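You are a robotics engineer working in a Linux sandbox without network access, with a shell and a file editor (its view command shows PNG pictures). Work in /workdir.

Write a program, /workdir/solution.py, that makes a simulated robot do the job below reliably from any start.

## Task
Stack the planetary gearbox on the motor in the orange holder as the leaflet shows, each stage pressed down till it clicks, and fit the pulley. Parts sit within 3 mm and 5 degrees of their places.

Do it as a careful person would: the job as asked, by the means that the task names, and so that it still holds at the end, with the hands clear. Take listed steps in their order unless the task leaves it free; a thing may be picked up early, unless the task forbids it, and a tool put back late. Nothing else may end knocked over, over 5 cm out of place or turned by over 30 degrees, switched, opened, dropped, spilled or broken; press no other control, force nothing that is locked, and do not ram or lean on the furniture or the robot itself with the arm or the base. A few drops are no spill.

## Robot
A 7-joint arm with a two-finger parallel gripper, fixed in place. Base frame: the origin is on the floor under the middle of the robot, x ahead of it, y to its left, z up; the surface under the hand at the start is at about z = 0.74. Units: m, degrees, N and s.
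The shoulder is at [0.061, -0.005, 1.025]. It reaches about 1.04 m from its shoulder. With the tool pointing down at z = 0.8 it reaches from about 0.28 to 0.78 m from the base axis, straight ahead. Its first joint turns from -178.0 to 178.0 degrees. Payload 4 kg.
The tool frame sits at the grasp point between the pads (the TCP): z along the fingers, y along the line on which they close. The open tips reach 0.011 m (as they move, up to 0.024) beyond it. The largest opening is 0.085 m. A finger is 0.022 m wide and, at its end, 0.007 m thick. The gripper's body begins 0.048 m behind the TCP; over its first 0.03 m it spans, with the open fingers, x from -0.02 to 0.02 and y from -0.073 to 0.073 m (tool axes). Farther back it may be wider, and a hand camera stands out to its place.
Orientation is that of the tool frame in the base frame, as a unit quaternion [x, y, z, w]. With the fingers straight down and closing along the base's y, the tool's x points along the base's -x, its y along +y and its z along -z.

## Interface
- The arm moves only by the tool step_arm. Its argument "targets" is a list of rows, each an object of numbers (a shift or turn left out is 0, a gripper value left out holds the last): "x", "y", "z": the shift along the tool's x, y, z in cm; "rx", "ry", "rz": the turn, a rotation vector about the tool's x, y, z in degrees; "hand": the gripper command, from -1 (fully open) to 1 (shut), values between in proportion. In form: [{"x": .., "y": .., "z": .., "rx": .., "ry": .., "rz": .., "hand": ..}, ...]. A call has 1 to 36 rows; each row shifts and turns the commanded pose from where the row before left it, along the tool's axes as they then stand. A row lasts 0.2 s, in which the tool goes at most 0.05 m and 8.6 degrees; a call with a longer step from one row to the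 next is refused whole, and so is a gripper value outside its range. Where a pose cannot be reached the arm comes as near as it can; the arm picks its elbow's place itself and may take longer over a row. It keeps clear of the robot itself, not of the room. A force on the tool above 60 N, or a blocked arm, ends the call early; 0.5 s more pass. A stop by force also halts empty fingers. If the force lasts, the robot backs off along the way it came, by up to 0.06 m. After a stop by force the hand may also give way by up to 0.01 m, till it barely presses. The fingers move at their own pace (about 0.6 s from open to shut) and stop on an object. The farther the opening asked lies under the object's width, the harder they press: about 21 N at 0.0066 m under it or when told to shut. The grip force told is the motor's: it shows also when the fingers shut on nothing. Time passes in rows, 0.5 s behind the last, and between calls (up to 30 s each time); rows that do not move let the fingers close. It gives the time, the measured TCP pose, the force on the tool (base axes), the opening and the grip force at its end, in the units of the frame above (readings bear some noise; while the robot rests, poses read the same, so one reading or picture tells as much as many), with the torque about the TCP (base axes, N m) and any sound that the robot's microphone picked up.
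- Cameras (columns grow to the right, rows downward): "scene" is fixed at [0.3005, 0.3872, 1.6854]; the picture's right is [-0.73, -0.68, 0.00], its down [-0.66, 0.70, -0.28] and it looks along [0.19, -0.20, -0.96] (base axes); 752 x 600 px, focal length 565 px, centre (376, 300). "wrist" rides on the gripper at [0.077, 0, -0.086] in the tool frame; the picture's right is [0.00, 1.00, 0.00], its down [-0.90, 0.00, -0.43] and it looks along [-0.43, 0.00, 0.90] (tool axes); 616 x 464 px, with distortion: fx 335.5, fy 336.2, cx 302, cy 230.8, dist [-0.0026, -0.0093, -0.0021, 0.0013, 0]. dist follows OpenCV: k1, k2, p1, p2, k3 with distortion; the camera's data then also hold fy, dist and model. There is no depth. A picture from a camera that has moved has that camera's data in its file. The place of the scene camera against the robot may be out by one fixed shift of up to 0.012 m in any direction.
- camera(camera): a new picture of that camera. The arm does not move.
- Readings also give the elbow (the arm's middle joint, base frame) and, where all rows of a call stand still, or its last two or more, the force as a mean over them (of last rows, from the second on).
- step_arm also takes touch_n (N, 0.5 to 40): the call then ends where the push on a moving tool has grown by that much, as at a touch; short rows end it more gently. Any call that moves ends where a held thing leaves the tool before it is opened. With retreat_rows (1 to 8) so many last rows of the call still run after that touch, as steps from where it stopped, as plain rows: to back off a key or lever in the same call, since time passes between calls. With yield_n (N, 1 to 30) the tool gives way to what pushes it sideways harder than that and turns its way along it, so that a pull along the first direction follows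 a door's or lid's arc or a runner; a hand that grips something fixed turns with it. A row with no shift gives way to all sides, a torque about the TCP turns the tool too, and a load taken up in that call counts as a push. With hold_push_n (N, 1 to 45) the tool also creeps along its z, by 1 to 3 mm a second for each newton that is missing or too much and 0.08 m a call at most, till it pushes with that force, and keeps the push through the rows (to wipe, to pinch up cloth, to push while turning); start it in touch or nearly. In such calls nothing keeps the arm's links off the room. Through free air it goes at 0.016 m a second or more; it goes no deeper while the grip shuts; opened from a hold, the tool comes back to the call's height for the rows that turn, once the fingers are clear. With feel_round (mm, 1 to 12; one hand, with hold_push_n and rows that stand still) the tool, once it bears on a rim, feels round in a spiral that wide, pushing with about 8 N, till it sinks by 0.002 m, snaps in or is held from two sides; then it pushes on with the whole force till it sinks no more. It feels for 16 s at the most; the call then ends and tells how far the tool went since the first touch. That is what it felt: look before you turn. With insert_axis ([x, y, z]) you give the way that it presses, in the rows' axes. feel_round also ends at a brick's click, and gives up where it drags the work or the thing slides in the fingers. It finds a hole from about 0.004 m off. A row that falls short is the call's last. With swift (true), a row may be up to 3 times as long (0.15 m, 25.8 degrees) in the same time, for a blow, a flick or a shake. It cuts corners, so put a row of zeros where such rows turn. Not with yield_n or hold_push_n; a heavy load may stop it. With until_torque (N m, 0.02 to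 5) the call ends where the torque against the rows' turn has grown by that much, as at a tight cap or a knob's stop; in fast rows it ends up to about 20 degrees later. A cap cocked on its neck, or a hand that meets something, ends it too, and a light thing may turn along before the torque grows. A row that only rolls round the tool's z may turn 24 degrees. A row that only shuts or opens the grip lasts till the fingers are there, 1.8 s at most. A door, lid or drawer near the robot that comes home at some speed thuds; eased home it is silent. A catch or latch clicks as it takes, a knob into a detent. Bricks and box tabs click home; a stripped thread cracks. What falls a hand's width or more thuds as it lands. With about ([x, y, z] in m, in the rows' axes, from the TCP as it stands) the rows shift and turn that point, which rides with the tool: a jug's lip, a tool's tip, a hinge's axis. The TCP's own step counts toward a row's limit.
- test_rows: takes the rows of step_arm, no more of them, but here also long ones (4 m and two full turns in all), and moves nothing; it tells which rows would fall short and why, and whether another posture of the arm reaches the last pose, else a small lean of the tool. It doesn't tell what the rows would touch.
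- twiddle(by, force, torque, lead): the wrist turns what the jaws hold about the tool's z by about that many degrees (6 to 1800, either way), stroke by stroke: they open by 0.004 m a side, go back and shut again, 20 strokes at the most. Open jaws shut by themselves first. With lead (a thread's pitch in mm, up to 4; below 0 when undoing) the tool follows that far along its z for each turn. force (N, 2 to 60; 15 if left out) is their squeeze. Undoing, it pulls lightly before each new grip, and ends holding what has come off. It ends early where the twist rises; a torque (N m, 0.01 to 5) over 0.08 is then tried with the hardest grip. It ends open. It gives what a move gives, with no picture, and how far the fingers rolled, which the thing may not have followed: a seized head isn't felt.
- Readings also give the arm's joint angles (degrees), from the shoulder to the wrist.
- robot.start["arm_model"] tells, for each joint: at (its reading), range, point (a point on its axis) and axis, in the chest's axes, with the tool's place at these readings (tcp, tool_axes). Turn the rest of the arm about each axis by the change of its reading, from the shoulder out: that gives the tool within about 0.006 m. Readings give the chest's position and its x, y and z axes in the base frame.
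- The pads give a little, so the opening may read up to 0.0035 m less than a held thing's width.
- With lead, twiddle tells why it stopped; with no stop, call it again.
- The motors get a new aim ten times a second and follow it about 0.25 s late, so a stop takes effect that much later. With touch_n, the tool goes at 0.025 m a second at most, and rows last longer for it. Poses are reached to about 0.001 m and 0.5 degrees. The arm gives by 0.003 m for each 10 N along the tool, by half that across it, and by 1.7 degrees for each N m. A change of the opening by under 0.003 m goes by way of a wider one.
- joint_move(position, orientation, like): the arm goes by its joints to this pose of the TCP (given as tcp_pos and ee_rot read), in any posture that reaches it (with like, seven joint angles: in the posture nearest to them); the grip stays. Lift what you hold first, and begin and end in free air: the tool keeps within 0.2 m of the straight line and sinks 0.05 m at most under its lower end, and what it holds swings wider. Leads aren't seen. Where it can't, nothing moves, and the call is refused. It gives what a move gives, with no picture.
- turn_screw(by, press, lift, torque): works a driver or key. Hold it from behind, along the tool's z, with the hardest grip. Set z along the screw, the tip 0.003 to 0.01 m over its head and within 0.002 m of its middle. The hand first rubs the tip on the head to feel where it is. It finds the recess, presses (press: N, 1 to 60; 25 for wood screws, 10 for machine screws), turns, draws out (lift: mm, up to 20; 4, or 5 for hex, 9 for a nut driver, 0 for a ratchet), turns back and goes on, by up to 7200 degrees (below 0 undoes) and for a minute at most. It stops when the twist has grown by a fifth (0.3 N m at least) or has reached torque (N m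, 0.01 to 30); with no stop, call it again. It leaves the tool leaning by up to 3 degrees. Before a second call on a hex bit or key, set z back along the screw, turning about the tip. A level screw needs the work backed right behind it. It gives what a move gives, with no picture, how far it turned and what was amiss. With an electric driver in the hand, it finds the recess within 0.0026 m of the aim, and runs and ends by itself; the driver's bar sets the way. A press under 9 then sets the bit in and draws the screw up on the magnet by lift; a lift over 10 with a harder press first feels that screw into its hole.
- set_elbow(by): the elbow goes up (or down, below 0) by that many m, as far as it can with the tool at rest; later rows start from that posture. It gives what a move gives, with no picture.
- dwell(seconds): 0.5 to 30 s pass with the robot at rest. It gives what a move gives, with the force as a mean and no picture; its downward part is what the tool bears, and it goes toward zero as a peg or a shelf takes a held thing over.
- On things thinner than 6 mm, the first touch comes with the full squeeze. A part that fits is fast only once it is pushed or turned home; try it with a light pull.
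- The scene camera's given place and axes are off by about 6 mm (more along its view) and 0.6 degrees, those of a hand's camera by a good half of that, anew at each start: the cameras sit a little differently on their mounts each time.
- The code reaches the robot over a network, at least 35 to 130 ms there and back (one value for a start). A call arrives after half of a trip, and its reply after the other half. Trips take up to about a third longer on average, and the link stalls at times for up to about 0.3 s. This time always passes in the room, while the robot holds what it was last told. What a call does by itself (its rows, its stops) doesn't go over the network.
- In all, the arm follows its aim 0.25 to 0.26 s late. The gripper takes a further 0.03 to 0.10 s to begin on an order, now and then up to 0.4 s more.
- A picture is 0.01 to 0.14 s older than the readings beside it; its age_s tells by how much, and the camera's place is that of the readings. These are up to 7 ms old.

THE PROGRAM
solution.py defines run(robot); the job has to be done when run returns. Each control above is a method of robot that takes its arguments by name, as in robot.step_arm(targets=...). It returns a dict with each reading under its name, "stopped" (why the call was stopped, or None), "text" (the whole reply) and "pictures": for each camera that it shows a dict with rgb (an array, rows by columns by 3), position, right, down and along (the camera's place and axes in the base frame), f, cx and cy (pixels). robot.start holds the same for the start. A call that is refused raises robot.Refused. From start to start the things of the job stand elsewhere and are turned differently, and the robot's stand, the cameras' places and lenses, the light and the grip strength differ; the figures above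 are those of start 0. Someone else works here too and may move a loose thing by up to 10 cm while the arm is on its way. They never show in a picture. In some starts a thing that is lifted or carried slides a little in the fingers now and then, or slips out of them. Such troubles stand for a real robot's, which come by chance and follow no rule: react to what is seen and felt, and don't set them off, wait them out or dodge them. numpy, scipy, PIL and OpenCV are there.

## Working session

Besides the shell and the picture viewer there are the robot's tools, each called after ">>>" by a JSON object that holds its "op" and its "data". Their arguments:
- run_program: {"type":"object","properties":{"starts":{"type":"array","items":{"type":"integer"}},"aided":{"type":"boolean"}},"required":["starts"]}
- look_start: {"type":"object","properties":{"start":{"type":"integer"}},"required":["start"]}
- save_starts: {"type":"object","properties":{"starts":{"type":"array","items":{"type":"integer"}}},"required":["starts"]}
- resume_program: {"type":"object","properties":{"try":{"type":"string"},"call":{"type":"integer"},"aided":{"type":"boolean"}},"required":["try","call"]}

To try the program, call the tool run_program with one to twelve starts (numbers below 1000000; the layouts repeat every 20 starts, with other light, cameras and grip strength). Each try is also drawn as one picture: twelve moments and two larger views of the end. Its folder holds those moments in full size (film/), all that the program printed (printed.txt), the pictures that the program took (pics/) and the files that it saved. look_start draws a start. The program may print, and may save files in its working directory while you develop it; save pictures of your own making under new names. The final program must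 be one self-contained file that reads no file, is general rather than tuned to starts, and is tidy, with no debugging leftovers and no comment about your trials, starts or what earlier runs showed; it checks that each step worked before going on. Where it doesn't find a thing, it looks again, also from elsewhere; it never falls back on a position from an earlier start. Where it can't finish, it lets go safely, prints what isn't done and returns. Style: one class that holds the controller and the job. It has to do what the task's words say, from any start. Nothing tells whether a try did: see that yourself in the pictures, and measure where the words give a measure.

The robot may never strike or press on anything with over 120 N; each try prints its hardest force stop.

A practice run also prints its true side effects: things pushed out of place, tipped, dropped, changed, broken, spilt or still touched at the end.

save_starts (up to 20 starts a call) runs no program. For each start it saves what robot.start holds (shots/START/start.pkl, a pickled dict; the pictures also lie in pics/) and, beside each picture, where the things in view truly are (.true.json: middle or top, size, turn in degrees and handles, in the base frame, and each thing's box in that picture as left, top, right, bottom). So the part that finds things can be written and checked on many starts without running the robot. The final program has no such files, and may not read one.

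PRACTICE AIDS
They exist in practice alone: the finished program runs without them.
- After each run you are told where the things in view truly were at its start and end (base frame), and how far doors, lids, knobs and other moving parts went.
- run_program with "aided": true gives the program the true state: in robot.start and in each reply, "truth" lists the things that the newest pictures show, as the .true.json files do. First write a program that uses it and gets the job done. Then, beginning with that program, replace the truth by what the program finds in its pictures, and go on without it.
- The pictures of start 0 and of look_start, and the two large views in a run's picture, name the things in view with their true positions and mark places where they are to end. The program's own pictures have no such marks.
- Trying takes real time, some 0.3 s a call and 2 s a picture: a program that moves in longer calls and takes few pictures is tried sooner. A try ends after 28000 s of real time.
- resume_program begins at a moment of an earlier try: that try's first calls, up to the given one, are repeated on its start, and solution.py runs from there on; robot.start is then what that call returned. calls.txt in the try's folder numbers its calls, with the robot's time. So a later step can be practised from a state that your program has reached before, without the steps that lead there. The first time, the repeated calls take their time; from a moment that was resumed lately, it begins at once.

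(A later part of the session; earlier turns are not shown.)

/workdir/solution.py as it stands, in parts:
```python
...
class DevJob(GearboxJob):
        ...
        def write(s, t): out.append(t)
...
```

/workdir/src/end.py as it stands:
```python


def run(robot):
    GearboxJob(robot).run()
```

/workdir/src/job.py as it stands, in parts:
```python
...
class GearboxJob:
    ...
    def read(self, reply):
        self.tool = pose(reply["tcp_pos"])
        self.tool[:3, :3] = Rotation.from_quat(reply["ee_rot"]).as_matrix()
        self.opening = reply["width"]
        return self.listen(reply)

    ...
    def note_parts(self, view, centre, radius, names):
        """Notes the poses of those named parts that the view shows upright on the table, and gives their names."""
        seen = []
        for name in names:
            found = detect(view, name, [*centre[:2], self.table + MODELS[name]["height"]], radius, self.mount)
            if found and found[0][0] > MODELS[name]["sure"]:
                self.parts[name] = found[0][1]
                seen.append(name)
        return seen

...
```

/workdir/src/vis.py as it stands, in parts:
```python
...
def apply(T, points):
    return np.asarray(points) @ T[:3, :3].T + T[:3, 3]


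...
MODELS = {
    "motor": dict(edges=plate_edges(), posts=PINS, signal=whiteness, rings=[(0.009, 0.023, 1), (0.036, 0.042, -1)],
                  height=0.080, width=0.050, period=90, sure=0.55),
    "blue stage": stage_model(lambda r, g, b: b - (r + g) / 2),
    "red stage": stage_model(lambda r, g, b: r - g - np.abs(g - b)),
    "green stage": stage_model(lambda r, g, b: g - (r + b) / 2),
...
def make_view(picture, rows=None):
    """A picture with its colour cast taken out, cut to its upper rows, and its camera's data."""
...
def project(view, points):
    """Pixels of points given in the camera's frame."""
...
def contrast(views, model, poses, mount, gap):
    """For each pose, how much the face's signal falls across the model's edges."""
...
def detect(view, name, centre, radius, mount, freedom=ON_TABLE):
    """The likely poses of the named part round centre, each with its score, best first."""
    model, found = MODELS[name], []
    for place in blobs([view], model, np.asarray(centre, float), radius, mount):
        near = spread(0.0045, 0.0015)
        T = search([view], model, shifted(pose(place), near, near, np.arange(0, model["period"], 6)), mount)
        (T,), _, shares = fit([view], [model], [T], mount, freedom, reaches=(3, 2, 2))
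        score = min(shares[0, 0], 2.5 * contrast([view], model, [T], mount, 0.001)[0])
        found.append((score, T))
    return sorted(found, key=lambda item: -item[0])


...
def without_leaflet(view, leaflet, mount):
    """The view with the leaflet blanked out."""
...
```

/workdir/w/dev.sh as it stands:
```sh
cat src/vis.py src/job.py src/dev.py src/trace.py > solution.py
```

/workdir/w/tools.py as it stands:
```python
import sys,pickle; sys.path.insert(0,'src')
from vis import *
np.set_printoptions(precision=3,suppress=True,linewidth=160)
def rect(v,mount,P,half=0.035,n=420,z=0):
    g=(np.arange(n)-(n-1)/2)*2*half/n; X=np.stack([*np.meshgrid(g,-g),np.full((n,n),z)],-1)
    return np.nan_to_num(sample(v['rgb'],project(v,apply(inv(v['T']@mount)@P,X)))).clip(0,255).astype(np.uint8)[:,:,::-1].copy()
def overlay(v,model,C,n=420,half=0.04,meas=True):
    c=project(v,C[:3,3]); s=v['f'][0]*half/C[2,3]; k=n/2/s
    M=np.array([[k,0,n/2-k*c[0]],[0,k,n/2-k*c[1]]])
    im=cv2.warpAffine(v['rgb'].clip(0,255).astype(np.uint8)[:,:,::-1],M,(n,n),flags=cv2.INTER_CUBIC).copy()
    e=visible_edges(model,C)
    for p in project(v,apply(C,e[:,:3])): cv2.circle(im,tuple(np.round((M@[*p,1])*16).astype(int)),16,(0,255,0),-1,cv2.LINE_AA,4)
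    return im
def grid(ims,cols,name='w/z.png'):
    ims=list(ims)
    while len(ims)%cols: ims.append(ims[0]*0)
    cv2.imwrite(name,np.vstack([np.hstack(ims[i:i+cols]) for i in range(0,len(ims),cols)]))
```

>>> {"op": "run_program", "data": {"starts": [36,56,76,40,42,44], "aided": true}}

```text
start 36: the program ran to its end; ended at 283 s after 171 calls; force stops 0; side effects: none; picture: runs/030_start36/film.png
truly, at the start (base frame, m): toothed pulley middle [0.29, 0.592, 0.749], turned 81.0 degrees; blue gear stage middle [0.307, 0.455, 0.753], turned -147.0 degrees; red gear stage middle [0.504, 0.366, 0.753], turned -152.0 degrees; output stage middle [0.636, 0.379, 0.764], turned -157.0 degrees; green gear stage middle [0.365, 0.375, 0.753], turned -8.0 degrees
truly, at the end (base frame, m): toothed pulley middle [0.49, 0.46, 0.893], turned 1.0 degrees; blue gear stage middle [0.49, 0.46, 0.834], turned -180.0 degrees; red gear stage middle [0.49, 0.46, 0.854], turned 0.0 degrees; output stage middle [0.49, 0.46, 0.885], turned -179.0 degrees; arm motor middle [0.49, 0.46, 0.785], turned 0.0 degrees; planetary gearbox leaflet middle [0.574, 0.614, 0.873], turned 2.0 degrees; green gear stage middle [0.365, 0.375, 0.753], turned -8.0 degrees
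truly, parts that move: driver chuck turns from 0 (shut) to 360 (open) degrees: 0 at the start, 0 to 0 on the way, 0 at the end
misses 1 layouts 0 sounds ['snap', 'snap', 'snap']
Trouble: the pulley is not where it was
The gearbox is stacked and the pulley is fitted.

start 56: the program ran to its end; ended at 363 s after 208 calls; force stops 0; side effects: none; picture: runs/030_start56/film.png
truly, at the start (base frame, m): toothed pulley middle [0.29, 0.592, 0.749], turned 81.0 degrees; blue gear stage middle [0.307, 0.455, 0.753], turned -147.0 degrees; red gear stage middle [0.504, 0.366, 0.753], turned -152.0 degrees; output stage middle [0.636, 0.379, 0.764], turned -157.0 degrees; arm motor middle [0.49, 0.46, 0.785], turned 0.0 degrees; green gear stage middle [0.365, 0.375, 0.753], turned -8.0 degrees; planetary gearbox leaflet middle [0.574, 0.614, 0.873], turned 2.0 degrees
truly, at the end (base frame, m): toothed pulley middle [0.49, 0.46, 0.893], turned 1.0 degrees; blue gear stage middle [0.49, 0.46, 0.834], turned -179.0 degrees; red gear stage middle [0.49, 0.46, 0.854], turned 1.0 degrees; output stage middle [0.49, 0.46, 0.885], turned -179.0 degrees; arm motor middle [0.49, 0.46, 0.785], turned 1.0 degrees; planetary gearbox leaflet middle [0.574, 0.614, 0.873], turned 2.0 degrees; green gear stage middle [0.365, 0.375, 0.753], turned -8.0 degrees
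truly, parts that move: driver chuck turns from 0 (shut) to 360 (open) degrees: 0 at the start, 0 to 0 on the way, 0 at the end
misses 4 layouts 0 sounds ['snap', 'snap', 'snap']
The gearbox is stacked and the pulley is fitted.

start 76: the program ran to its end; ended at 304 s after 195 calls; force stops 0; side effects: none; picture: runs/030_start76/film.png
truly, at the start (base frame, m): toothed pulley middle [0.29, 0.592, 0.749], turned 81.0 degrees; blue gear stage middle [0.307, 0.455, 0.753], turned -147.0 degrees; red gear stage middle [0.504, 0.366, 0.753], turned -152.0 degrees; output stage middle [0.636, 0.379, 0.764], turned -157.0 degrees; green gear stage middle [0.365, 0.375, 0.753], turned -8.0 degrees
truly, at the end (base frame, m): toothed pulley middle [0.49, 0.46, 0.893], turned -1.0 degrees; blue gear stage middle [0.49, 0.46, 0.834], turned 180.0 degrees; red gear stage middle [0.49, 0.46, 0.854], turned 0.0 degrees; output stage middle [0.49, 0.46, 0.885], turned 180.0 degrees; arm motor middle [0.49, 0.46, 0.785], turned 0.0 degrees; planetary gearbox leaflet middle [0.574, 0.614, 0.873], turned 2.0 degrees; green gear stage middle [0.365, 0.375, 0.753], turned -8.0 degrees
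truly, parts that move: driver chuck turns from 0 (shut) to 360 (open) degrees: 0 at the start, 0 to 0 on the way, 0 at the end
misses 7 layouts 0 sounds ['snap', 'snap', 'snap']
Trouble: the pulley is not where it was
The gearbox is stacked and the pulley is fitted.

start 40: the program ran to its end; ended at 310 s after 194 calls; force stops 0; side effects: none; picture: runs/030_start40/film.png
truly, at the start (base frame, m): toothed pulley middle [0.502, 0.463, 0.749], turned -52.0 degrees; blue gear stage middle [0.518, 0.229, 0.753], turned -140.0 degrees; red gear stage middle [0.511, 0.054, 0.753], turned -124.0 degrees; output stage middle [0.592, -0.02, 0.764], turned -177.0 degrees; arm motor middle [0.61, 0.26, 0.785], turned -90.0 degrees; green gear stage middle [0.525, 0.385, 0.753], turned -98.0 degrees; planetary gearbox leaflet middle [0.791, 0.227, 0.873], turned -90.0 degrees
truly, at the end (base frame, m): toothed pulley middle [0.61, 0.26, 0.893], turned -91.0 degrees; blue gear stage middle [0.61, 0.26, 0.834], turned 90.0 degrees; red gear stage middle [0.61, 0.26, 0.854], turned -90.0 degrees; output stage middle [0.61, 0.26, 0.885], turned -90.0 degrees; arm motor middle [0.61, 0.26, 0.785], turned -90.0 degrees; planetary gearbox leaflet middle [0.791, 0.227, 0.873], turned -90.0 degrees; green gear stage middle [0.525, 0.385, 0.753], turned -98.0 degrees
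misses 8 layouts 0 sounds ['snap', 'snap', 'snap']
The gearbox is stacked and the pulley is fitted.

start 42: the program ran to its end; ended at 338 s after 194 calls; force stops 0; side effects: none; picture: runs/030_start42/film.png
truly, at the start (base frame, m): toothed pulley middle [0.437, -0.513, 0.749], turned -24.0 degrees; blue gear stage middle [0.362, -0.533, 0.753], turned -3.0 degrees; red gear stage middle [0.18, -0.538, 0.753], turned 43.0 degrees; output stage middle [0.083, -0.501, 0.764], turned -151.0 degrees; green gear stage middle [0.385, -0.425, 0.753], turned 172.0 degrees; arm motor middle [0.26, -0.51, 0.785], turned -180.0 degrees
truly, at the end (base frame, m): toothed pulley middle [0.26, -0.51, 0.893], turned -60.0 degrees; blue gear stage middle [0.26, -0.51, 0.834], turned 0.0 degrees; red gear stage middle [0.26, -0.51, 0.854], turned -180.0 degrees; output stage middle [0.26, -0.51, 0.885], turned -180.0 degrees; arm motor middle [0.26, -0.51, 0.785], turned -180.0 degrees; planetary gearbox leaflet middle [0.24, -0.685, 0.873], turned -180.0 degrees; green gear stage middle [0.385, -0.425, 0.753], turned 172.0 degrees
misses 3 layouts 1 sounds ['snap', 'snap', 'snap']
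Trouble: the blue stage had to be moved out of a tight place
The gearbox is stacked and the pulley is fitted.

start 44: the program ran to its end; ended at 297 s after 200 calls; force stops 0; side effects: none; picture: runs/030_start44/film.png
truly, at the start (base frame, m): toothed pulley middle [0.351, -0.447, 0.749], turned 115.0 degrees; blue gear stage middle [0.425, -0.563, 0.753], turned 64.0 degrees; red gear stage middle [0.195, -0.498, 0.753], turned -14.0 degrees; output stage middle [0.058, -0.56, 0.764], turned -41.0 degrees; green gear stage middle [0.435, -0.475, 0.753], turned 172.0 degrees
truly, at the end (base frame, m): toothed pulley middle [0.31, -0.56, 0.893], turned 120.0 degrees; blue gear stage middle [0.31, -0.56, 0.834], turned 0.0 degrees; red gear stage middle [0.31, -0.56, 0.854], turned 0.0 degrees; output stage middle [0.31, -0.56, 0.885], turned 0.0 degrees; arm motor middle [0.31, -0.56, 0.785], turned 180.0 degrees; planetary gearbox leaflet middle [0.201, -0.72, 0.873], turned -178.0 degrees; green gear stage middle [0.435, -0.475, 0.753], turned 172.0 degrees
misses 9 layouts 0 sounds ['snap', 'snap', 'snap']
The gearbox is stacked and the pulley is fitted.
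```

```bash
cd /workdir; for s in 36 76; do grep -n "pulley\|RECOVER" runs/030_start$s/trace.txt | cut -c1-160; done; cat > w/k.py <<'E'
import sys,pickle; sys.path.insert(0,'w')
from tools import *
ims=[]
for run in sys.argv[1:]:
  L=pickle.load(open(run+'/log.pkl','rb'))
  for k,(tag,d) in enumerate(L):
    if tag.startswith('table_view') and len(d['fitted'])==3 and len(ims)<12:
        v=make_view(d['pictures']['wrist'],272); w=without_leaflet(v,L[-1][1]['leaflet'],d['mount'])
        c=np.array([0.29,0.592,d['table']+0.018])
        tr=[x['centre'] for x in d['truth'] if 'pulley' in x['name']]
        px=project(v,apply(inv(v['T']@d['mount']),c))
        f=detect(w,'pulley',c,0.15,d['mount'])
        if tag!='table_view/find' or (f and f[0][0]>0.7):
          print(run[-2:],k,tag,d['n'],tr,px.round(),[(round(float(s),2),T[:2,3]) for s,T in f[:2]])
          im=np.nan_to_num(w['rgb']).clip(0,255).astype(np.uint8)[:,:,::-1].copy(); ims.append(im)
grid(ims,2)
E
python3 w/k.py runs/030_start36 runs/030_start76
```

```text
51:127 209.0 pick pulley
52:Trouble: the pulley is not where it was
53:130 213.8 RECOVER 0.0586 [309.6 383.  828.3]
54:135 223.9 found True pulley [290.65 592.24 757.14] ([0.29, 0.592, 0.749], 81.0, 0)
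55:135 223.9 pick pulley
70:170 281.3 RECOVER 0.0583 [491.  459.8 944.4]
71:The gearbox is stacked and the pulley is fitted.
56:155 237.4 pick pulley
57:Trouble: the pulley is not where it was
58:158 241.9 RECOVER 0.0585 [310.4 382.4 826.8]
59:163 251.7 found True pulley [291.08 591.68 757.32] ([0.29, 0.592, 0.749], 81.0, 0)
60:163 251.7 pick pulley
76:194 302.2 RECOVER 0.0585 [491.4 460.8 943.3]
77:The gearbox is stacked and the pulley is fitted.
36 32 table_view/close_view 130 [[0.29, 0.592, 0.749]] [-43. 307.] [(0.05, array([0.378, 0.493])), (0.02, array([0.398, 0.495]))]
36 33 table_view/find 135 [[0.29, 0.592, 0.749]] [121.  25.] [(0.92, array([0.291, 0.592])), (0.08, array([0.317, 0.592]))]
36 34 table_view/close_view 138 [[0.29, 0.592, 0.749]] [303. 103.] [(1.0, array([0.291, 0.593])), (0.12, array([0.377, 0.678]))]
36 35 table_view/close_view 140 [[0.29, 0.592, 0.749]] [301. 145.] [(0.99, array([0.291, 0.593])), (0.12, array([0.376, 0.679]))]
76 38 table_view/close_view 158 [[0.29, 0.592, 0.749]] [-40. 314.] []
76 39 table_view/find 163 [[0.29, 0.592, 0.749]] [120.  23.] [(0.9, array([0.291, 0.592])), (0.05, array([0.298, 0.566]))]
76 40 table_view/close_view 166 [[0.29, 0.592, 0.749]] [304.  98.] [(1.0, array([0.291, 0.592])), (0.13, array([0.377, 0.676]))]
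76 41 table_view/close_view 168 [[0.29, 0.592, 0.749]] [302. 147.] [(1.0, array([0.291, 0.592])), (0.12, array([0.376, 0.677]))]
```

```bash
cd /workdir; cat > w/k.py <<'E'
import sys,pickle; sys.path.insert(0,'w')
from tools import *
ims=[]
for run in sys.argv[1:]:
  L=pickle.load(open(run+'/log.pkl','rb'))
  last=None
  for k,(tag,d) in enumerate(L):
    p=d['parts'].get('pulley')
    if p is not None and (last is None or norm(p-last)>1e-6):
        print(run[-2:],k,L[k-1][0],p[:3,3])
        if norm(p[:2,3]-[0.29,0.592])>0.02:
          for kk in ([k-1] if k>3 else [0,1,2]):
            e=L[kk][1]
            v=make_view(e['pictures']['wrist'],272); w=without_leaflet(v,L[-1][1]['leaflet'],e['mount'])
            f=detect(w,'pulley',[*p[:2,3],e['table']+0.018],0.05,e['mount']); print('   ',kk,[(round(float(s),2),T[:2,3]) for s,T in f[:2]])
            if f and f[0][0]>0.7: ims.append(overlay(v,MODELS['pulley'],inv(v['T']@e['mount'])@f[0][1]))
    last=p
grid(ims,min(3,len(ims)))
E
python3 w/k.py runs/030_start36 runs/030_start76
```

```text
36 19 table_view/close_view [0.365 0.376 0.757]
    18 [(0.79, array([0.365, 0.376])), (0.19, array([0.397, 0.388]))]
36 34 table_view/find [0.291 0.592 0.757]
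36 35 table_view/close_view [0.291 0.593 0.757]
36 36 table_view/close_view [0.291 0.593 0.757]
76 23 table_view/close_view [0.364 0.375 0.757]
    22 [(0.76, array([0.364, 0.375])), (0.2, array([0.346, 0.366]))]
76 40 table_view/find [0.291 0.592 0.757]
76 41 table_view/close_view [0.291 0.592 0.757]
76 42 table_view/close_view [0.291 0.592 0.757]
```

View /workdir/w/z.png

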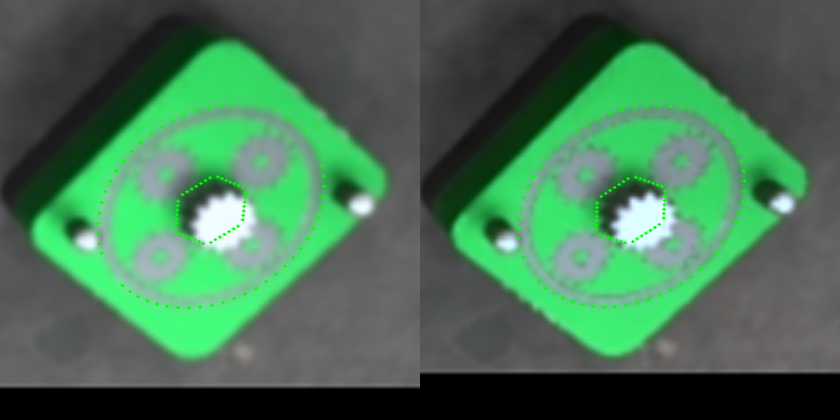

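```bash
cd /workdir; cat > w/m.py <<'E'
import sys,pickle,glob; sys.path.insert(0,'w')
from tools import *
N={'pulley':'toothed pulley','output stage':'output stage','blue stage':'blue gear stage','red stage':'red gear stage','green stage':'green gear stage'}
out=[]
for run in sys.argv[2:]:
  L=pickle.load(open(run+'/log.pkl','rb'))
  for k,(tag,d) in enumerate(L):
    if not (tag.startswith('table_view') or k<3) or k>45 or not d['truth']: continue
    last=L[-1][1]
    v=make_view(d['pictures']['wrist'],272); w=without_leaflet(v,last['leaflet'],d['mount'])
    tr={x['name']:x for x in d['truth']}
    for name in N:
        if name in d['fitted']: continue
        m=MODELS[name]
        f=detect(w,name,[*d['tool'][:2,3],d['table']+m['height']],0.35,d['mount'])
        for s,T in f:
            if s<0.45: continue
            near=min(tr.values(),key=lambda x:norm(np.array(x['centre'][:2])-T[:2,3]))
            dist=norm(np.array(near['centre'][:2])-T[:2,3])
            out.append((run,k,tag,name,near['name'],near['name']==N[name] and dist<0.015,round(dist,3),s,[2.5*contrast([w],m,[T],d['mount'],g)[0] for g in (0.001,0.002,0.003)],near.get('tilt')))
pickle.dump(out,open(sys.argv[1],'wb'))
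E
(timeout 560 python3 w/m.py w/m1.pkl runs/023_start2? runs/030_start{36,76,40} &  timeout 560 python3 w/m.py w/m2.pkl runs/028_start{37,38,39,41,43,45,47,48,51,55,58} runs/027_start3? ; wait); cat > w/n.py <<'E'
import pickle,numpy as np
o=pickle.load(open('w/m1.pkl','rb'))+pickle.load(open('w/m2.pkl','rb'))
for name in ['pulley','output stage','blue stage','red stage','green stage']:
    t=[x for x in o if x[3]==name and x[5]]; f=[x for x in o if x[3]==name and not x[5]]
    print(name,len(t),len(f),'true pct',np.percentile([x[7] for x in t],[0,2,10,50]).round(2))
    if name=='pulley': print('  contrasts true(s>.75)',np.percentile([x[8] for x in t if x[7]>.75],[0,2,10,50],axis=0).round(2).T)
    for x in sorted(f,key=lambda x:-x[7])[:10 if name=='pulley' else 4]: print('   ',x[0][5:],x[1],x[4],x[6],round(x[7],2),np.round(x[8],2),x[9])
E
python3 w/n.py
```

```text
pulley 154 40 true pct [0.47 0.57 0.85 0.99]
  contrasts true(s>.75) [[1.21 1.34 1.59 2.02]
 [1.6  1.63 1.78 2.16]
 [1.63 1.68 1.8  2.19]]
    030_start36 18 green gear stage 0.001 0.81 [0.95 0.97 0.52] 0
    023_start22 11 green gear stage 0.001 0.81 [1.11 0.91 0.29] 0
    030_start76 22 green gear stage 0.001 0.77 [0.94 0.9  0.41] 0
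    023_start26 11 blue gear stage 0.001 0.72 [ 1.21  0.86 -0.23] 0
    028_start51 18 red gear stage 0.0 0.71 [ 0.9   0.4  -0.34] 0
    027_start35 10 green gear stage 0.003 0.67 [1.   0.91 0.32] 0
    028_start37 25 green gear stage 0.002 0.65 [0.77 0.65 0.17] 0
    028_start41 10 blue gear stage 0.002 0.59 [1.28 1.   0.14] 0
    030_start40 39 green gear stage 0.002 0.58 [ 0.77  0.54 -0.04] 0
    023_start25 13 output stage 0.008 0.56 [0.75 0.95 0.84] 0
output stage 165 13 true pct [0.47 0.53 0.76 1.  ]
    030_start76 0 arm motor 0.016 0.61 [0.68 0.91 1.03] 0
    028_start37 1 arm motor 0.015 0.58 [0.71 0.92 1.03] 0
    023_start28 1 arm motor 0.021 0.57 [0.74 0.94 1.04] 0
    023_start27 1 arm motor 0.013 0.52 [0.59 0.85 0.99] 0
blue stage 145 1 true pct [0.49 0.64 0.82 0.9 ]
    030_start76 2 output stage 0.001 0.45 [0.52 0.73 0.75] 0
red stage 153 0 true pct [0.55 0.63 0.79 0.89]
green stage 124 0 true pct [0.48 0.54 0.67 0.81]
```

```bash
cd /workdir; python3 - <<'E'
p='src/vis.py'; s=open(p).read()
s=s.replace('''    """The likely poses of the named part round centre, each with its score, best first."""
    model, found = MODELS[name], []
''','''    """The likely poses of the named part round centre, each with its score, best first.
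    The pulley's rim is probed widely, to tell it from the thin ring on a stage's face."""
    model, found, gap = MODELS[name], [], 0.003 if name == "pulley" else 0.001
''')
s=s.replace('''contrast([view], model, [T], mount, 0.001)[0])
        found''','''contrast([view], model, [T], mount, gap)[0])
        found''')
open(p,'w').write(s)
p='src/job.py'; s=open(p).read()
s=s.replace('''            if found and found[0][0] > MODELS[name]["sure"]:
                self.parts[name] = found[0][1]
                seen.append(name)
''','''            poses = [T for score, T in found if score > MODELS[name]["sure"] and norm((T - self.motor)[:2, 3]) > 0.05]
            if poses:
                self.parts[name] = poses[0]
                seen.append(name)
''')
open(p,'w').write(s)
E
diff w/vis_028.py src/vis.py; cat src/vis.py src/job.py src/end.py > solution.py; awk 'length>120' solution.py; python3 -c "
import ast,sys
src=open('solution.py').read(); t=ast.parse(src)
names=[n.name for n in ast.walk(t) if isinstance(n,(ast.FunctionDef,ast.ClassDef))]+[x.id for n in t.body if isinstance(n,ast.Assign) for g in n.targets for x in ast.walk(g) if isinstance(x,ast.Name)]
import re
for n in set(names):
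    if len(re.findall(r'\b'+n+r'\b',src))<2: print('unused',n)
print(len(src.splitlines()))
"; grep -n "truth\|open(\|pickle" solution.py
```

```text
57a58,62
> def spiral(count):
>     """The count-th of level offsets that spread evenly from the origin."""
>     return np.sqrt(count) * np.array([np.cos(2.4 * count), np.sin(2.4 * count), 0])
> 
> 
374,375c379,381
<     """The likely poses of the named part round centre, each with its score, best first."""
<     model, found = MODELS[name], []
---
>     """The likely poses of the named part round centre, each with its score, best first.
>     The pulley's rim is probed widely, to tell it from the thin ring on a stage's face."""
>     model, found, gap = MODELS[name], [], 0.003 if name == "pulley" else 0.001
380c386
<         score = min(shares[0, 0], 2.5 * contrast([view], model, [T], mount, 0.001)[0])
---
>         score = min(shares[0, 0], 2.5 * contrast([view], model, [T], mount, gap)[0])
unused __init__
1209
```

>>> {"op": "run_program", "data": {"starts": [100,101,102,103,104,105,106,107,108,109], "aided": false}}

```text
start 100: the program ran to its end; ended at 257 s after 160 calls; force stops 0; side effects: none; picture: runs/031_start100/film.png
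truly, at the start (base frame, m): toothed pulley middle [0.502, 0.463, 0.749], turned -52.0 degrees; blue gear stage middle [0.518, 0.229, 0.753], turned -140.0 degrees; red gear stage middle [0.511, 0.054, 0.753], turned -124.0 degrees; output stage middle [0.592, -0.02, 0.764], turned -177.0 degrees
truly, at the end (base frame, m): toothed pulley middle [0.61, 0.26, 0.893], turned -91.0 degrees; blue gear stage middle [0.61, 0.26, 0.834], turned -90.0 degrees; red gear stage middle [0.61, 0.26, 0.854], turned -90.0 degrees; output stage middle [0.61, 0.26, 0.885], turned -90.0 degrees; arm motor middle [0.61, 0.26, 0.785], turned -90.0 degrees; planetary gearbox leaflet middle [0.791, 0.227, 0.873], turned -90.0 degrees; green gear stage middle [0.525, 0.385, 0.753], turned -98.0 degrees
The gearbox is stacked and the pulley is fitted.

start 101: the program ran to its end; ended at 277 s after 174 calls; force stops 0; side effects: none; picture: runs/031_start101/film.png
truly, at the start (base frame, m): toothed pulley middle [0.562, -0.127, 0.749], turned 158.0 degrees; blue gear stage middle [0.568, 0.013, 0.753], turned 24.0 degrees; red gear stage middle [0.281, -0.257, 0.753], turned -67.0 degrees; output stage middle [0.189, -0.371, 0.764], turned -122.0 degrees; green gear stage middle [0.467, -0.064, 0.753], turned -143.0 degrees; arm motor middle [0.438, -0.212, 0.785], turned -135.0 degrees; planetary gearbox leaflet middle [0.562, -0.337, 0.873], turned -136.0 degrees
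truly, at the end (base frame, m): toothed pulley middle [0.438, -0.212, 0.893], turned 43.0 degrees; blue gear stage middle [0.438, -0.212, 0.834], turned 44.0 degrees; red gear stage middle [0.438, -0.212, 0.854], turned 44.0 degrees; output stage middle [0.438, -0.212, 0.885], turned -136.0 degrees; arm motor middle [0.438, -0.212, 0.785], turned -136.0 degrees; planetary gearbox leaflet middle [0.562, -0.337, 0.873], turned -136.0 degrees; green gear stage middle [0.467, -0.064, 0.753], turned -143.0 degrees; driver chuck middle [0.693, -0.438, 0.768], turned to 0.0 degrees (shut 0.0, open 360.0)
truly, parts that move: driver chuck turns from 0 (shut) to 360 (open) degrees: 0 at the start, 0 to 0 on the way, 0 at the end
The gearbox is stacked and the pulley is fitted.

start 102: the program ran to its end; ended at 366 s after 215 calls; force stops 0; side effects: none; picture: runs/031_start102/film.png
truly, at the start (base frame, m): toothed pulley middle [0.437, -0.513, 0.749], turned -24.0 degrees; blue gear stage middle [0.362, -0.533, 0.753], turned -3.0 degrees; red gear stage middle [0.18, -0.538, 0.753], turned 43.0 degrees; output stage middle [0.083, -0.501, 0.764], turned -151.0 degrees; green gear stage middle [0.385, -0.425, 0.753], turned 172.0 degrees
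truly, at the end (base frame, m): toothed pulley middle [0.261, -0.51, 0.893], turned 59.0 degrees; blue gear stage middle [0.261, -0.51, 0.834], turned -1.0 degrees; red gear stage middle [0.261, -0.51, 0.854], turned 179.0 degrees; output stage middle [0.261, -0.51, 0.885], turned 179.0 degrees; arm motor middle [0.261, -0.51, 0.785], turned 179.0 degrees; planetary gearbox leaflet middle [0.24, -0.685, 0.873], turned -180.0 degrees; green gear stage middle [0.388, -0.424, 0.753], turned 175.0 degrees
Trouble: stopped in row 8: the held thing left the tool; the commanded pose is now the measured one
Trouble: stopped in row 14: the held thing left the tool; the commanded pose is now the measured one
Trouble: stopped in row 7: the held thing left the tool; the commanded pose is now the measured one
The gearbox is stacked and the pulley is fitted.

start 103: the program ran to its end; ended at 316 s after 196 calls; force stops 0; side effects: none; picture: runs/031_start103/film.png
truly, at the start (base frame, m): toothed pulley middle [0.635, -0.188, 0.749], turned -158.0 degrees; blue gear stage middle [0.369, -0.271, 0.753], turned 62.0 degrees; red gear stage middle [0.411, -0.407, 0.753], turned 29.0 degrees; output stage middle [0.296, -0.42, 0.764], turned 59.0 degrees; arm motor middle [0.474, -0.318, 0.785], turned -135.0 degrees; green gear stage middle [0.502, -0.17, 0.753], turned -143.0 degrees; planetary gearbox leaflet middle [0.652, -0.396, 0.873], turned -134.0 degrees
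truly, at the end (base frame, m): toothed pulley middle [0.473, -0.318, 0.893], turned 42.0 degrees; blue gear stage middle [0.473, -0.318, 0.834], turned 44.0 degrees; red gear stage middle [0.473, -0.318, 0.854], turned -136.0 degrees; output stage middle [0.473, -0.318, 0.885], turned 44.0 degrees; arm motor middle [0.473, -0.318, 0.785], turned -136.0 degrees; planetary gearbox leaflet middle [0.652, -0.396, 0.873], turned -134.0 degrees; green gear stage middle [0.502, -0.17, 0.753], turned -143.0 degrees
Trouble: stopped in row 10: the held thing left the tool; the commanded pose is now the measured one
The gearbox is stacked and the pulley is fitted.

start 104: the program ran to its end; ended at 297 s after 202 calls; force stops 0; side effects: none; picture: runs/031_start104/film.png
truly, at the start (base frame, m): toothed pulley middle [0.351, -0.447, 0.749], turned 115.0 degrees; blue gear stage middle [0.425, -0.563, 0.753], turned 64.0 degrees; red gear stage middle [0.195, -0.498, 0.753], turned -14.0 degrees; output stage middle [0.058, -0.56, 0.764], turned -41.0 degrees; planetary gearbox leaflet middle [0.201, -0.72, 0.873], turned -178.0 degrees; arm motor middle [0.31, -0.56, 0.785], turned -180.0 degrees
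truly, at the end (base frame, m): toothed pulley middle [0.31, -0.561, 0.893], turned 118.0 degrees; blue gear stage middle [0.31, -0.561, 0.834], turned 0.0 degrees; red gear stage middle [0.31, -0.561, 0.854], turned 0.0 degrees; output stage middle [0.31, -0.561, 0.885], turned 0.0 degrees; arm motor middle [0.31, -0.561, 0.785], turned -180.0 degrees; planetary gearbox leaflet middle [0.201, -0.72, 0.873], turned -178.0 degrees; green gear stage middle [0.435, -0.475, 0.753], turned 172.0 degrees
The gearbox is stacked and the pulley is fitted.

start 105: the program ran to its end; ended at 252 s after 154 calls; force stops 0; side effects: none; picture: runs/031_start105/film.png
truly, at the start (base frame, m): toothed pulley middle [0.51, -0.151, 0.749], turned 80.0 degrees; blue gear stage middle [0.318, -0.362, 0.753], turned -19.0 degrees; red gear stage middle [0.173, -0.337, 0.753], turned 74.0 degrees; output stage middle [0.284, -0.273, 0.764], turned 88.0 degrees; arm motor middle [0.403, -0.248, 0.785], turned -135.0 degrees; planetary gearbox leaflet middle [0.522, -0.406, 0.873], turned -136.0 degrees; green gear stage middle [0.431, -0.099, 0.753], turned -143.0 degrees
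truly, at the end (base frame, m): toothed pulley middle [0.403, -0.248, 0.893], turned 46.0 degrees; blue gear stage middle [0.403, -0.248, 0.834], turned 45.0 degrees; red gear stage middle [0.403, -0.248, 0.854], turned -135.0 degrees; output stage middle [0.403, -0.248, 0.885], turned -135.0 degrees; arm motor middle [0.403, -0.248, 0.785], turned -135.0 degrees; planetary gearbox leaflet middle [0.522, -0.406, 0.873], turned -136.0 degrees; green gear stage middle [0.431, -0.099, 0.753], turned -143.0 degrees
The gearbox is stacked and the pulley is fitted.

start 106: the program ran to its end; ended at 272 s after 170 calls; force stops 0; side effects: none; picture: runs/031_start106/film.png
truly, at the start (base frame, m): toothed pulley middle [0.119, -0.554, 0.749], turned -158.0 degrees; blue gear stage middle [0.415, -0.545, 0.753], turned -12.0 degrees; red gear stage middle [0.168, -0.463, 0.753], turned -74.0 degrees; output stage middle [0.041, -0.509, 0.764], turned -24.0 degrees; green gear stage middle [0.335, -0.475, 0.753], turned 172.0 degrees; arm motor middle [0.21, -0.56, 0.785], turned -180.0 degrees
truly, at the end (base frame, m): toothed pulley middle [0.21, -0.56, 0.893], turned 179.0 degrees; blue gear stage middle [0.21, -0.56, 0.834], turned 0.0 degrees; red gear stage middle [0.21, -0.56, 0.854], turned 0.0 degrees; output stage middle [0.21, -0.56, 0.885], turned 0.0 degrees; arm motor middle [0.21, -0.56, 0.785], turned 180.0 degrees; planetary gearbox leaflet middle [0.16, -0.734, 0.873], turned -177.0 degrees; green gear stage middle [0.335, -0.475, 0.753], turned 172.0 degrees
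The gearbox is stacked and the pulley is fitted.

start 107: the program ran to its end; ended at 278 s after 178 calls; force stops 0; side effects: none; picture: runs/031_start107/film.png
truly, at the start (base frame, m): toothed pulley middle [0.354, 0.4, 0.749], turned -164.0 degrees; blue gear stage middle [0.507, 0.419, 0.753], turned 140.0 degrees; red gear stage middle [0.578, 0.168, 0.753], turned -12.0 degrees; output stage middle [0.69, 0.213, 0.764], turned 179.0 degrees; green gear stage middle [0.453, 0.361, 0.753], turned -53.0 degrees; arm motor middle [0.601, 0.332, 0.785], turned -45.0 degrees; planetary gearbox leaflet middle [0.681, 0.505, 0.873], turned -46.0 degrees
truly, at the end (base frame, m): toothed pulley middle [0.601, 0.332, 0.893], turned -164.0 degrees; blue gear stage middle [0.601, 0.332, 0.834], turned 136.0 degrees; red gear stage middle [0.601, 0.332, 0.854], turned -44.0 degrees; output stage middle [0.601, 0.332, 0.885], turned 136.0 degrees; arm motor middle [0.601, 0.332, 0.785], turned -44.0 degrees; planetary gearbox leaflet middle [0.681, 0.505, 0.873], turned -46.0 degrees; green gear stage middle [0.453, 0.361, 0.753], turned -53.0 degrees
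Trouble: stopped in row 8: the held thing left the tool; the commanded pose is now the measured one
The gearbox is stacked and the pulley is fitted.

start 108: the program ran to its end; ended at 309 s after 209 calls; force stops 0; side effects: none; picture: runs/031_start108/film.png
truly, at the start (base frame, m): toothed pulley middle [0.538, 0.212, 0.749], turned -166.0 degrees; blue gear stage middle [0.334, 0.428, 0.753], turned -117.0 degrees; red gear stage middle [0.579, 0.134, 0.753], turned 54.0 degrees; output stage middle [0.734, 0.167, 0.764], turned -119.0 degrees
truly, at the end (base frame, m): toothed pulley middle [0.53, 0.332, 0.893], turned -107.0 degrees; blue gear stage middle [0.53, 0.332, 0.834], turned -46.0 degrees; red gear stage middle [0.53, 0.332, 0.854], turned -46.0 degrees; output stage middle [0.53, 0.332, 0.885], turned -46.0 degrees; arm motor middle [0.53, 0.332, 0.785], turned -45.0 degrees; planetary gearbox leaflet middle [0.59, 0.491, 0.873], turned -46.0 degrees; green gear stage middle [0.382, 0.361, 0.753], turned -53.0 degrees
Trouble: stopped in row 6: the held thing left the tool; the commanded pose is now the measured one
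The gearbox is stacked and the pulley is fitted.

start 109: the program ran to its end; ended at 339 s after 217 calls; force stops 0; side effects: none; picture: runs/031_start109/film.png
truly, at the start (base frame, m): toothed pulley middle [0.38, -0.153, 0.749], turned -84.0 degrees; blue gear stage middle [0.477, -0.033, 0.753], turned -81.0 degrees; red gear stage middle [0.241, -0.313, 0.753], turned -116.0 degrees; output stage middle [0.32, -0.354, 0.764], turned -118.0 degrees; green gear stage middle [0.431, -0.099, 0.753], turned -143.0 degrees; arm motor middle [0.403, -0.248, 0.785], turned -135.0 degrees; planetary gearbox leaflet middle [0.52, -0.38, 0.873], turned -134.0 degrees
truly, at the end (base frame, m): toothed pulley middle [0.403, -0.248, 0.893], turned 166.0 degrees; blue gear stage middle [0.403, -0.248, 0.834], turned -136.0 degrees; red gear stage middle [0.403, -0.248, 0.854], turned -136.0 degrees; output stage middle [0.403, -0.248, 0.885], turned 45.0 degrees; arm motor middle [0.403, -0.248, 0.785], turned -136.0 degrees; planetary gearbox leaflet middle [0.52, -0.38, 0.873], turned -134.0 degrees; green gear stage middle [0.431, -0.099, 0.753], turned -143.0 degrees
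The gearbox is stacked and the pulley is fitted.
```

View /workdir/runs/031_start102/film.png

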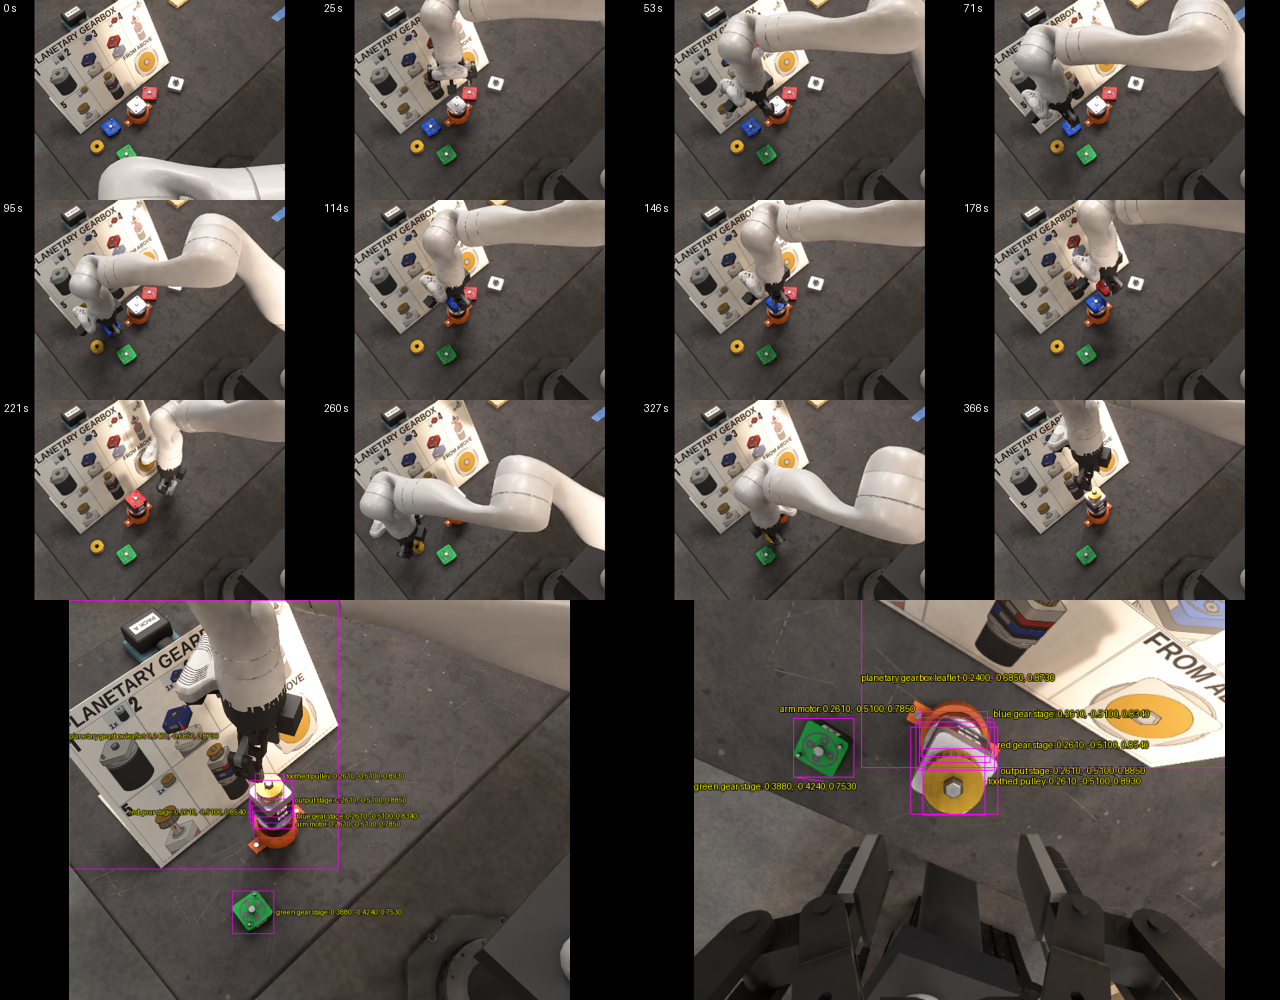

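>>> {"op": "run_program", "data": {"starts": [110,111,112,113,114,115,116,117,118,119], "aided": false}}

```text
start 110: the program ran to its end; ended at 361 s after 222 calls; force stops 0; side effects: none; picture: runs/032_start110/film.png
truly, at the start (base frame, m): toothed pulley middle [0.488, -0.479, 0.749], turned -107.0 degrees; blue gear stage middle [0.17, -0.428, 0.753], turned -109.0 degrees; red gear stage middle [0.379, -0.508, 0.753], turned -97.0 degrees; output stage middle [0.008, -0.411, 0.764], turned 149.0 degrees; arm motor middle [0.26, -0.51, 0.785], turned -180.0 degrees
truly, at the end (base frame, m): toothed pulley middle [0.26, -0.51, 0.893], turned -120.0 degrees; blue gear stage middle [0.26, -0.51, 0.834], turned 180.0 degrees; red gear stage middle [0.26, -0.51, 0.854], turned 180.0 degrees; output stage middle [0.26, -0.51, 0.885], turned 180.0 degrees; arm motor middle [0.26, -0.51, 0.785], turned 180.0 degrees; planetary gearbox leaflet middle [0.286, -0.694, 0.873], turned -177.0 degrees; green gear stage middle [0.385, -0.425, 0.753], turned 172.0 degrees
Trouble: stopped in row 8: the held thing left the tool; the commanded pose is now the measured one
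Trouble: stopped in row 10: the held thing left the tool; the commanded pose is now the measured one
The gearbox is stacked and the pulley is fitted.

start 111: the program ran to its end; ended at 245 s after 156 calls; force stops 0; side effects: none; picture: runs/032_start111/film.png
truly, at the start (base frame, m): toothed pulley middle [0.578, -0.057, 0.749], turned 176.0 degrees; blue gear stage middle [0.426, -0.19, 0.753], turned 6.0 degrees; red gear stage middle [0.398, -0.381, 0.753], turned -16.0 degrees; output stage middle [0.302, -0.476, 0.764], turned -12.0 degrees; green gear stage middle [0.537, -0.134, 0.753], turned -143.0 degrees; arm motor middle [0.509, -0.283, 0.785], turned -135.0 degrees; planetary gearbox leaflet middle [0.623, -0.409, 0.873], turned -140.0 degrees
truly, at the end (base frame, m): toothed pulley middle [0.509, -0.283, 0.893], turned 104.0 degrees; blue gear stage middle [0.509, -0.283, 0.834], turned 45.0 degrees; red gear stage middle [0.509, -0.283, 0.854], turned 44.0 degrees; output stage middle [0.509, -0.283, 0.885], turned 44.0 degrees; arm motor middle [0.509, -0.283, 0.785], turned -135.0 degrees; planetary gearbox leaflet middle [0.623, -0.409, 0.873], turned -140.0 degrees; green gear stage middle [0.537, -0.134, 0.753], turned -143.0 degrees
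The gearbox is stacked and the pulley is fitted.

start 112: the program ran to its end; ended at 306 s after 178 calls; force stops 0; side effects: none; picture: runs/032_start112/film.png
truly, at the start (base frame, m): toothed pulley middle [0.497, -0.17, 0.749], turned 127.0 degrees; blue gear stage middle [0.486, -0.041, 0.753], turned 107.0 degrees; red gear stage middle [0.335, -0.189, 0.753], turned 19.0 degrees; output stage middle [0.285, -0.346, 0.764], turned 124.0 degrees; arm motor middle [0.403, -0.247, 0.785], turned -135.0 degrees; green gear stage middle [0.431, -0.099, 0.753], turned -143.0 degrees; planetary gearbox leaflet middle [0.47, -0.46, 0.873], turned -136.0 degrees
truly, at the end (base frame, m): toothed pulley middle [0.404, -0.247, 0.893], turned 107.0 degrees; blue gear stage middle [0.404, -0.247, 0.834], turned 46.0 degrees; red gear stage middle [0.404, -0.247, 0.854], turned 46.0 degrees; output stage middle [0.404, -0.247, 0.885], turned -134.0 degrees; arm motor middle [0.404, -0.247, 0.785], turned -135.0 degrees; planetary gearbox leaflet middle [0.47, -0.46, 0.873], turned -136.0 degrees; green gear stage middle [0.431, -0.099, 0.753], turned -143.0 degrees
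Trouble: the red stage is not where it was
The gearbox is stacked and the pulley is fitted.

start 113: the program ran to its end; ended at 264 s after 165 calls; force stops 0; side effects: none; picture: runs/032_start113/film.png
truly, at the start (base frame, m): toothed pulley middle [0.658, -0.094, 0.749], turned -68.0 degrees; blue gear stage middle [0.422, -0.413, 0.753], turned 22.0 degrees; red gear stage middle [0.307, -0.433, 0.753], turned -180.0 degrees; output stage middle [0.405, -0.244, 0.764], turned -135.0 degrees
truly, at the end (base frame, m): toothed pulley middle [0.509, -0.282, 0.893], turned -75.0 degrees; blue gear stage middle [0.509, -0.282, 0.834], turned 45.0 degrees; red gear stage middle [0.509, -0.282, 0.854], turned -135.0 degrees; output stage middle [0.509, -0.282, 0.885], turned -135.0 degrees; arm motor middle [0.509, -0.282, 0.785], turned -135.0 degrees; planetary gearbox leaflet middle [0.63, -0.427, 0.873], turned -135.0 degrees; green gear stage middle [0.537, -0.134, 0.753], turned -143.0 degrees
Trouble: stopped in row 8: the held thing left the tool; the commanded pose is now the measured one
The gearbox is stacked and the pulley is fitted.

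start 114: the program ran to its end; ended at 273 s after 161 calls; force stops 0; side effects: none; picture: runs/032_start114/film.png
truly, at the start (base frame, m): toothed pulley middle [0.498, 0.297, 0.749], turned -52.0 degrees; blue gear stage middle [0.562, 0.517, 0.753], turned -119.0 degrees; red gear stage middle [0.523, 0.196, 0.753], turned 67.0 degrees; output stage middle [0.601, 0.042, 0.764], turned 78.0 degrees; arm motor middle [0.61, 0.26, 0.785], turned -90.0 degrees; green gear stage middle [0.525, 0.385, 0.753], turned -98.0 degrees
truly, at the end (base frame, m): toothed pulley middle [0.61, 0.26, 0.893], turned -151.0 degrees; blue gear stage middle [0.61, 0.26, 0.834], turned -90.0 degrees; red gear stage middle [0.61, 0.26, 0.854], turned -91.0 degrees; output stage middle [0.61, 0.26, 0.885], turned 90.0 degrees; arm motor middle [0.61, 0.26, 0.785], turned -91.0 degrees; planetary gearbox leaflet middle [0.8, 0.321, 0.873], turned -92.0 degrees; green gear stage middle [0.525, 0.385, 0.753], turned -98.0 degrees
The gearbox is stacked and the pulley is fitted.

start 115: the program ran to its end; ended at 269 s after 159 calls; force stops 0; side effects: none; picture: runs/032_start115/film.png
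truly, at the start (base frame, m): toothed pulley middle [0.55, -0.114, 0.749], turned -98.0 degrees; blue gear stage middle [0.419, -0.253, 0.753], turned -59.0 degrees; red gear stage middle [0.263, -0.376, 0.753], turned 153.0 degrees; output stage middle [0.364, -0.309, 0.764], turned -145.0 degrees; green gear stage middle [0.502, -0.17, 0.753], turned -143.0 degrees
truly, at the end (base frame, m): toothed pulley middle [0.55, -0.114, 0.749], turned -98.0 degrees; blue gear stage middle [0.425, -0.261, 0.753], turned -45.0 degrees; red gear stage middle [0.263, -0.376, 0.753], turned 153.0 degrees; output stage middle [0.313, -0.282, 0.764], turned -147.0 degrees; arm motor middle [0.474, -0.318, 0.785], turned -135.0 degrees; green gear stage middle [0.502, -0.17, 0.753], turned -143.0 degrees; planetary gearbox leaflet middle [0.587, -0.411, 0.873], turned -134.0 degrees
Trouble: stopped in row 11: the held thing left the tool; the commanded pose is now the measured one
Trouble: the blue stage is not between the fingers
Trouble: the blue stage is not between the fingers
Trouble: the blue stage is not between the fingers
Trouble: the blue stage is not between the fingers
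Trouble: the blue stage is not between the fingers
Trouble: the blue stage is not between the fingers
Trouble: the blue stage is not between the fingers
Trouble: the blue stage is not between the fingers
Trouble: the blue stage is not between the fingers
Not done: the blue stage is not fitted; the red stage is not fitted; the output stage is not fitted; the pulley is not fitted

start 116: the program ran to its end; ended at 352 s after 221 calls; force stops 0; side effects: none; picture: runs/032_start116/film.png
truly, at the start (base frame, m): toothed pulley middle [0.29, 0.592, 0.749], turned 81.0 degrees; blue gear stage middle [0.307, 0.455, 0.753], turned -147.0 degrees; red gear stage middle [0.504, 0.366, 0.753], turned -152.0 degrees; output stage middle [0.636, 0.379, 0.764], turned -157.0 degrees; green gear stage middle [0.365, 0.375, 0.753], turned -8.0 degrees; arm motor middle [0.49, 0.46, 0.785], turned 0.0 degrees
truly, at the end (base frame, m): toothed pulley middle [0.49, 0.46, 0.893], turned -1.0 degrees; blue gear stage middle [0.49, 0.46, 0.834], turned 180.0 degrees; red gear stage middle [0.49, 0.46, 0.854], turned 0.0 degrees; output stage middle [0.49, 0.46, 0.885], turned 180.0 degrees; arm motor middle [0.49, 0.46, 0.785], turned 0.0 degrees; planetary gearbox leaflet middle [0.574, 0.614, 0.873], turned 2.0 degrees; green gear stage middle [0.365, 0.375, 0.753], turned -8.0 degrees
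Trouble: the blue stage is not where it was
Trouble: stopped in row 8: the held thing left the tool; the commanded pose is now the measured one
The gearbox is stacked and the pulley is fitted.

start 117: the program ran to its end; ended at 234 s after 144 calls; force stops 0; side effects: none; picture: runs/032_start117/film.png
truly, at the start (base frame, m): toothed pulley middle [0.439, 0.424, 0.749], turned -152.0 degrees; blue gear stage middle [0.513, 0.343, 0.753], turned -120.0 degrees; red gear stage middle [0.654, 0.119, 0.753], turned -2.0 degrees; output stage middle [0.524, 0.192, 0.764], turned 8.0 degrees; green gear stage middle [0.453, 0.29, 0.753], turned -53.0 degrees; arm motor middle [0.601, 0.262, 0.785], turned -45.0 degrees
truly, at the end (base frame, m): toothed pulley middle [0.601, 0.262, 0.893], turned -165.0 degrees; blue gear stage middle [0.601, 0.262, 0.834], turned 135.0 degrees; red gear stage middle [0.601, 0.262, 0.854], turned -45.0 degrees; output stage middle [0.601, 0.262, 0.885], turned -44.0 degrees; arm motor middle [0.601, 0.262, 0.785], turned -45.0 degrees; planetary gearbox leaflet middle [0.741, 0.374, 0.873], turned -48.0 degrees; green gear stage middle [0.453, 0.29, 0.753], turned -53.0 degrees
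The gearbox is stacked and the pulley is fitted.

start 118: the program ran to its end; ended at 378 s after 240 calls; force stops 0; side effects: none; picture: runs/032_start118/film.png
truly, at the start (base frame, m): toothed pulley middle [0.551, -0.353, 0.749], turned -80.0 degrees; blue gear stage middle [0.322, -0.342, 0.753], turned -42.0 degrees; red gear stage middle [0.211, -0.483, 0.753], turned -168.0 degrees; output stage middle [0.195, -0.394, 0.764], turned 48.0 degrees; arm motor middle [0.31, -0.46, 0.785], turned -180.0 degrees
truly, at the end (base frame, m): toothed pulley middle [0.31, -0.459, 0.893], turned -120.0 degrees; blue gear stage middle [0.31, -0.46, 0.834], turned -1.0 degrees; red gear stage middle [0.31, -0.46, 0.854], turned -1.0 degrees; output stage middle [0.31, -0.46, 0.885], turned 179.0 degrees; arm motor middle [0.31, -0.46, 0.785], turned 179.0 degrees; planetary gearbox leaflet middle [0.328, -0.648, 0.873], turned -180.0 degrees; green gear stage middle [0.435, -0.375, 0.753], turned 172.0 degrees
Trouble: stopped in row 8: the held thing left the tool; the commanded pose is now the measured one
The gearbox is stacked and the pulley is fitted.

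start 119: the program ran to its end; ended at 276 s after 172 calls; force stops 0; side effects: none; picture: runs/032_start119/film.png
truly, at the start (base frame, m): toothed pulley middle [0.239, -0.432, 0.749], turned 102.0 degrees; blue gear stage middle [0.489, -0.431, 0.753], turned 150.0 degrees; red gear stage middle [0.117, -0.515, 0.753], turned -138.0 degrees; output stage middle [0.149, -0.389, 0.764], turned -45.0 degrees; arm motor middle [0.26, -0.51, 0.785], turned -180.0 degrees; green gear stage middle [0.385, -0.425, 0.753], turned 172.0 degrees; planetary gearbox leaflet middle [0.208, -0.702, 0.873], turned -180.0 degrees
truly, at the end (base frame, m): toothed pulley middle [0.26, -0.51, 0.893], turned -118.0 degrees; blue gear stage middle [0.26, -0.51, 0.834], turned 180.0 degrees; red gear stage middle [0.26, -0.51, 0.854], turned 180.0 degrees; output stage middle [0.26, -0.51, 0.885], turned 0.0 degrees; arm motor middle [0.26, -0.51, 0.785], turned 180.0 degrees; planetary gearbox leaflet middle [0.208, -0.702, 0.873], turned -180.0 degrees; green gear stage middle [0.385, -0.425, 0.753], turned 172.0 degrees
The gearbox is stacked and the pulley is fitted.
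```

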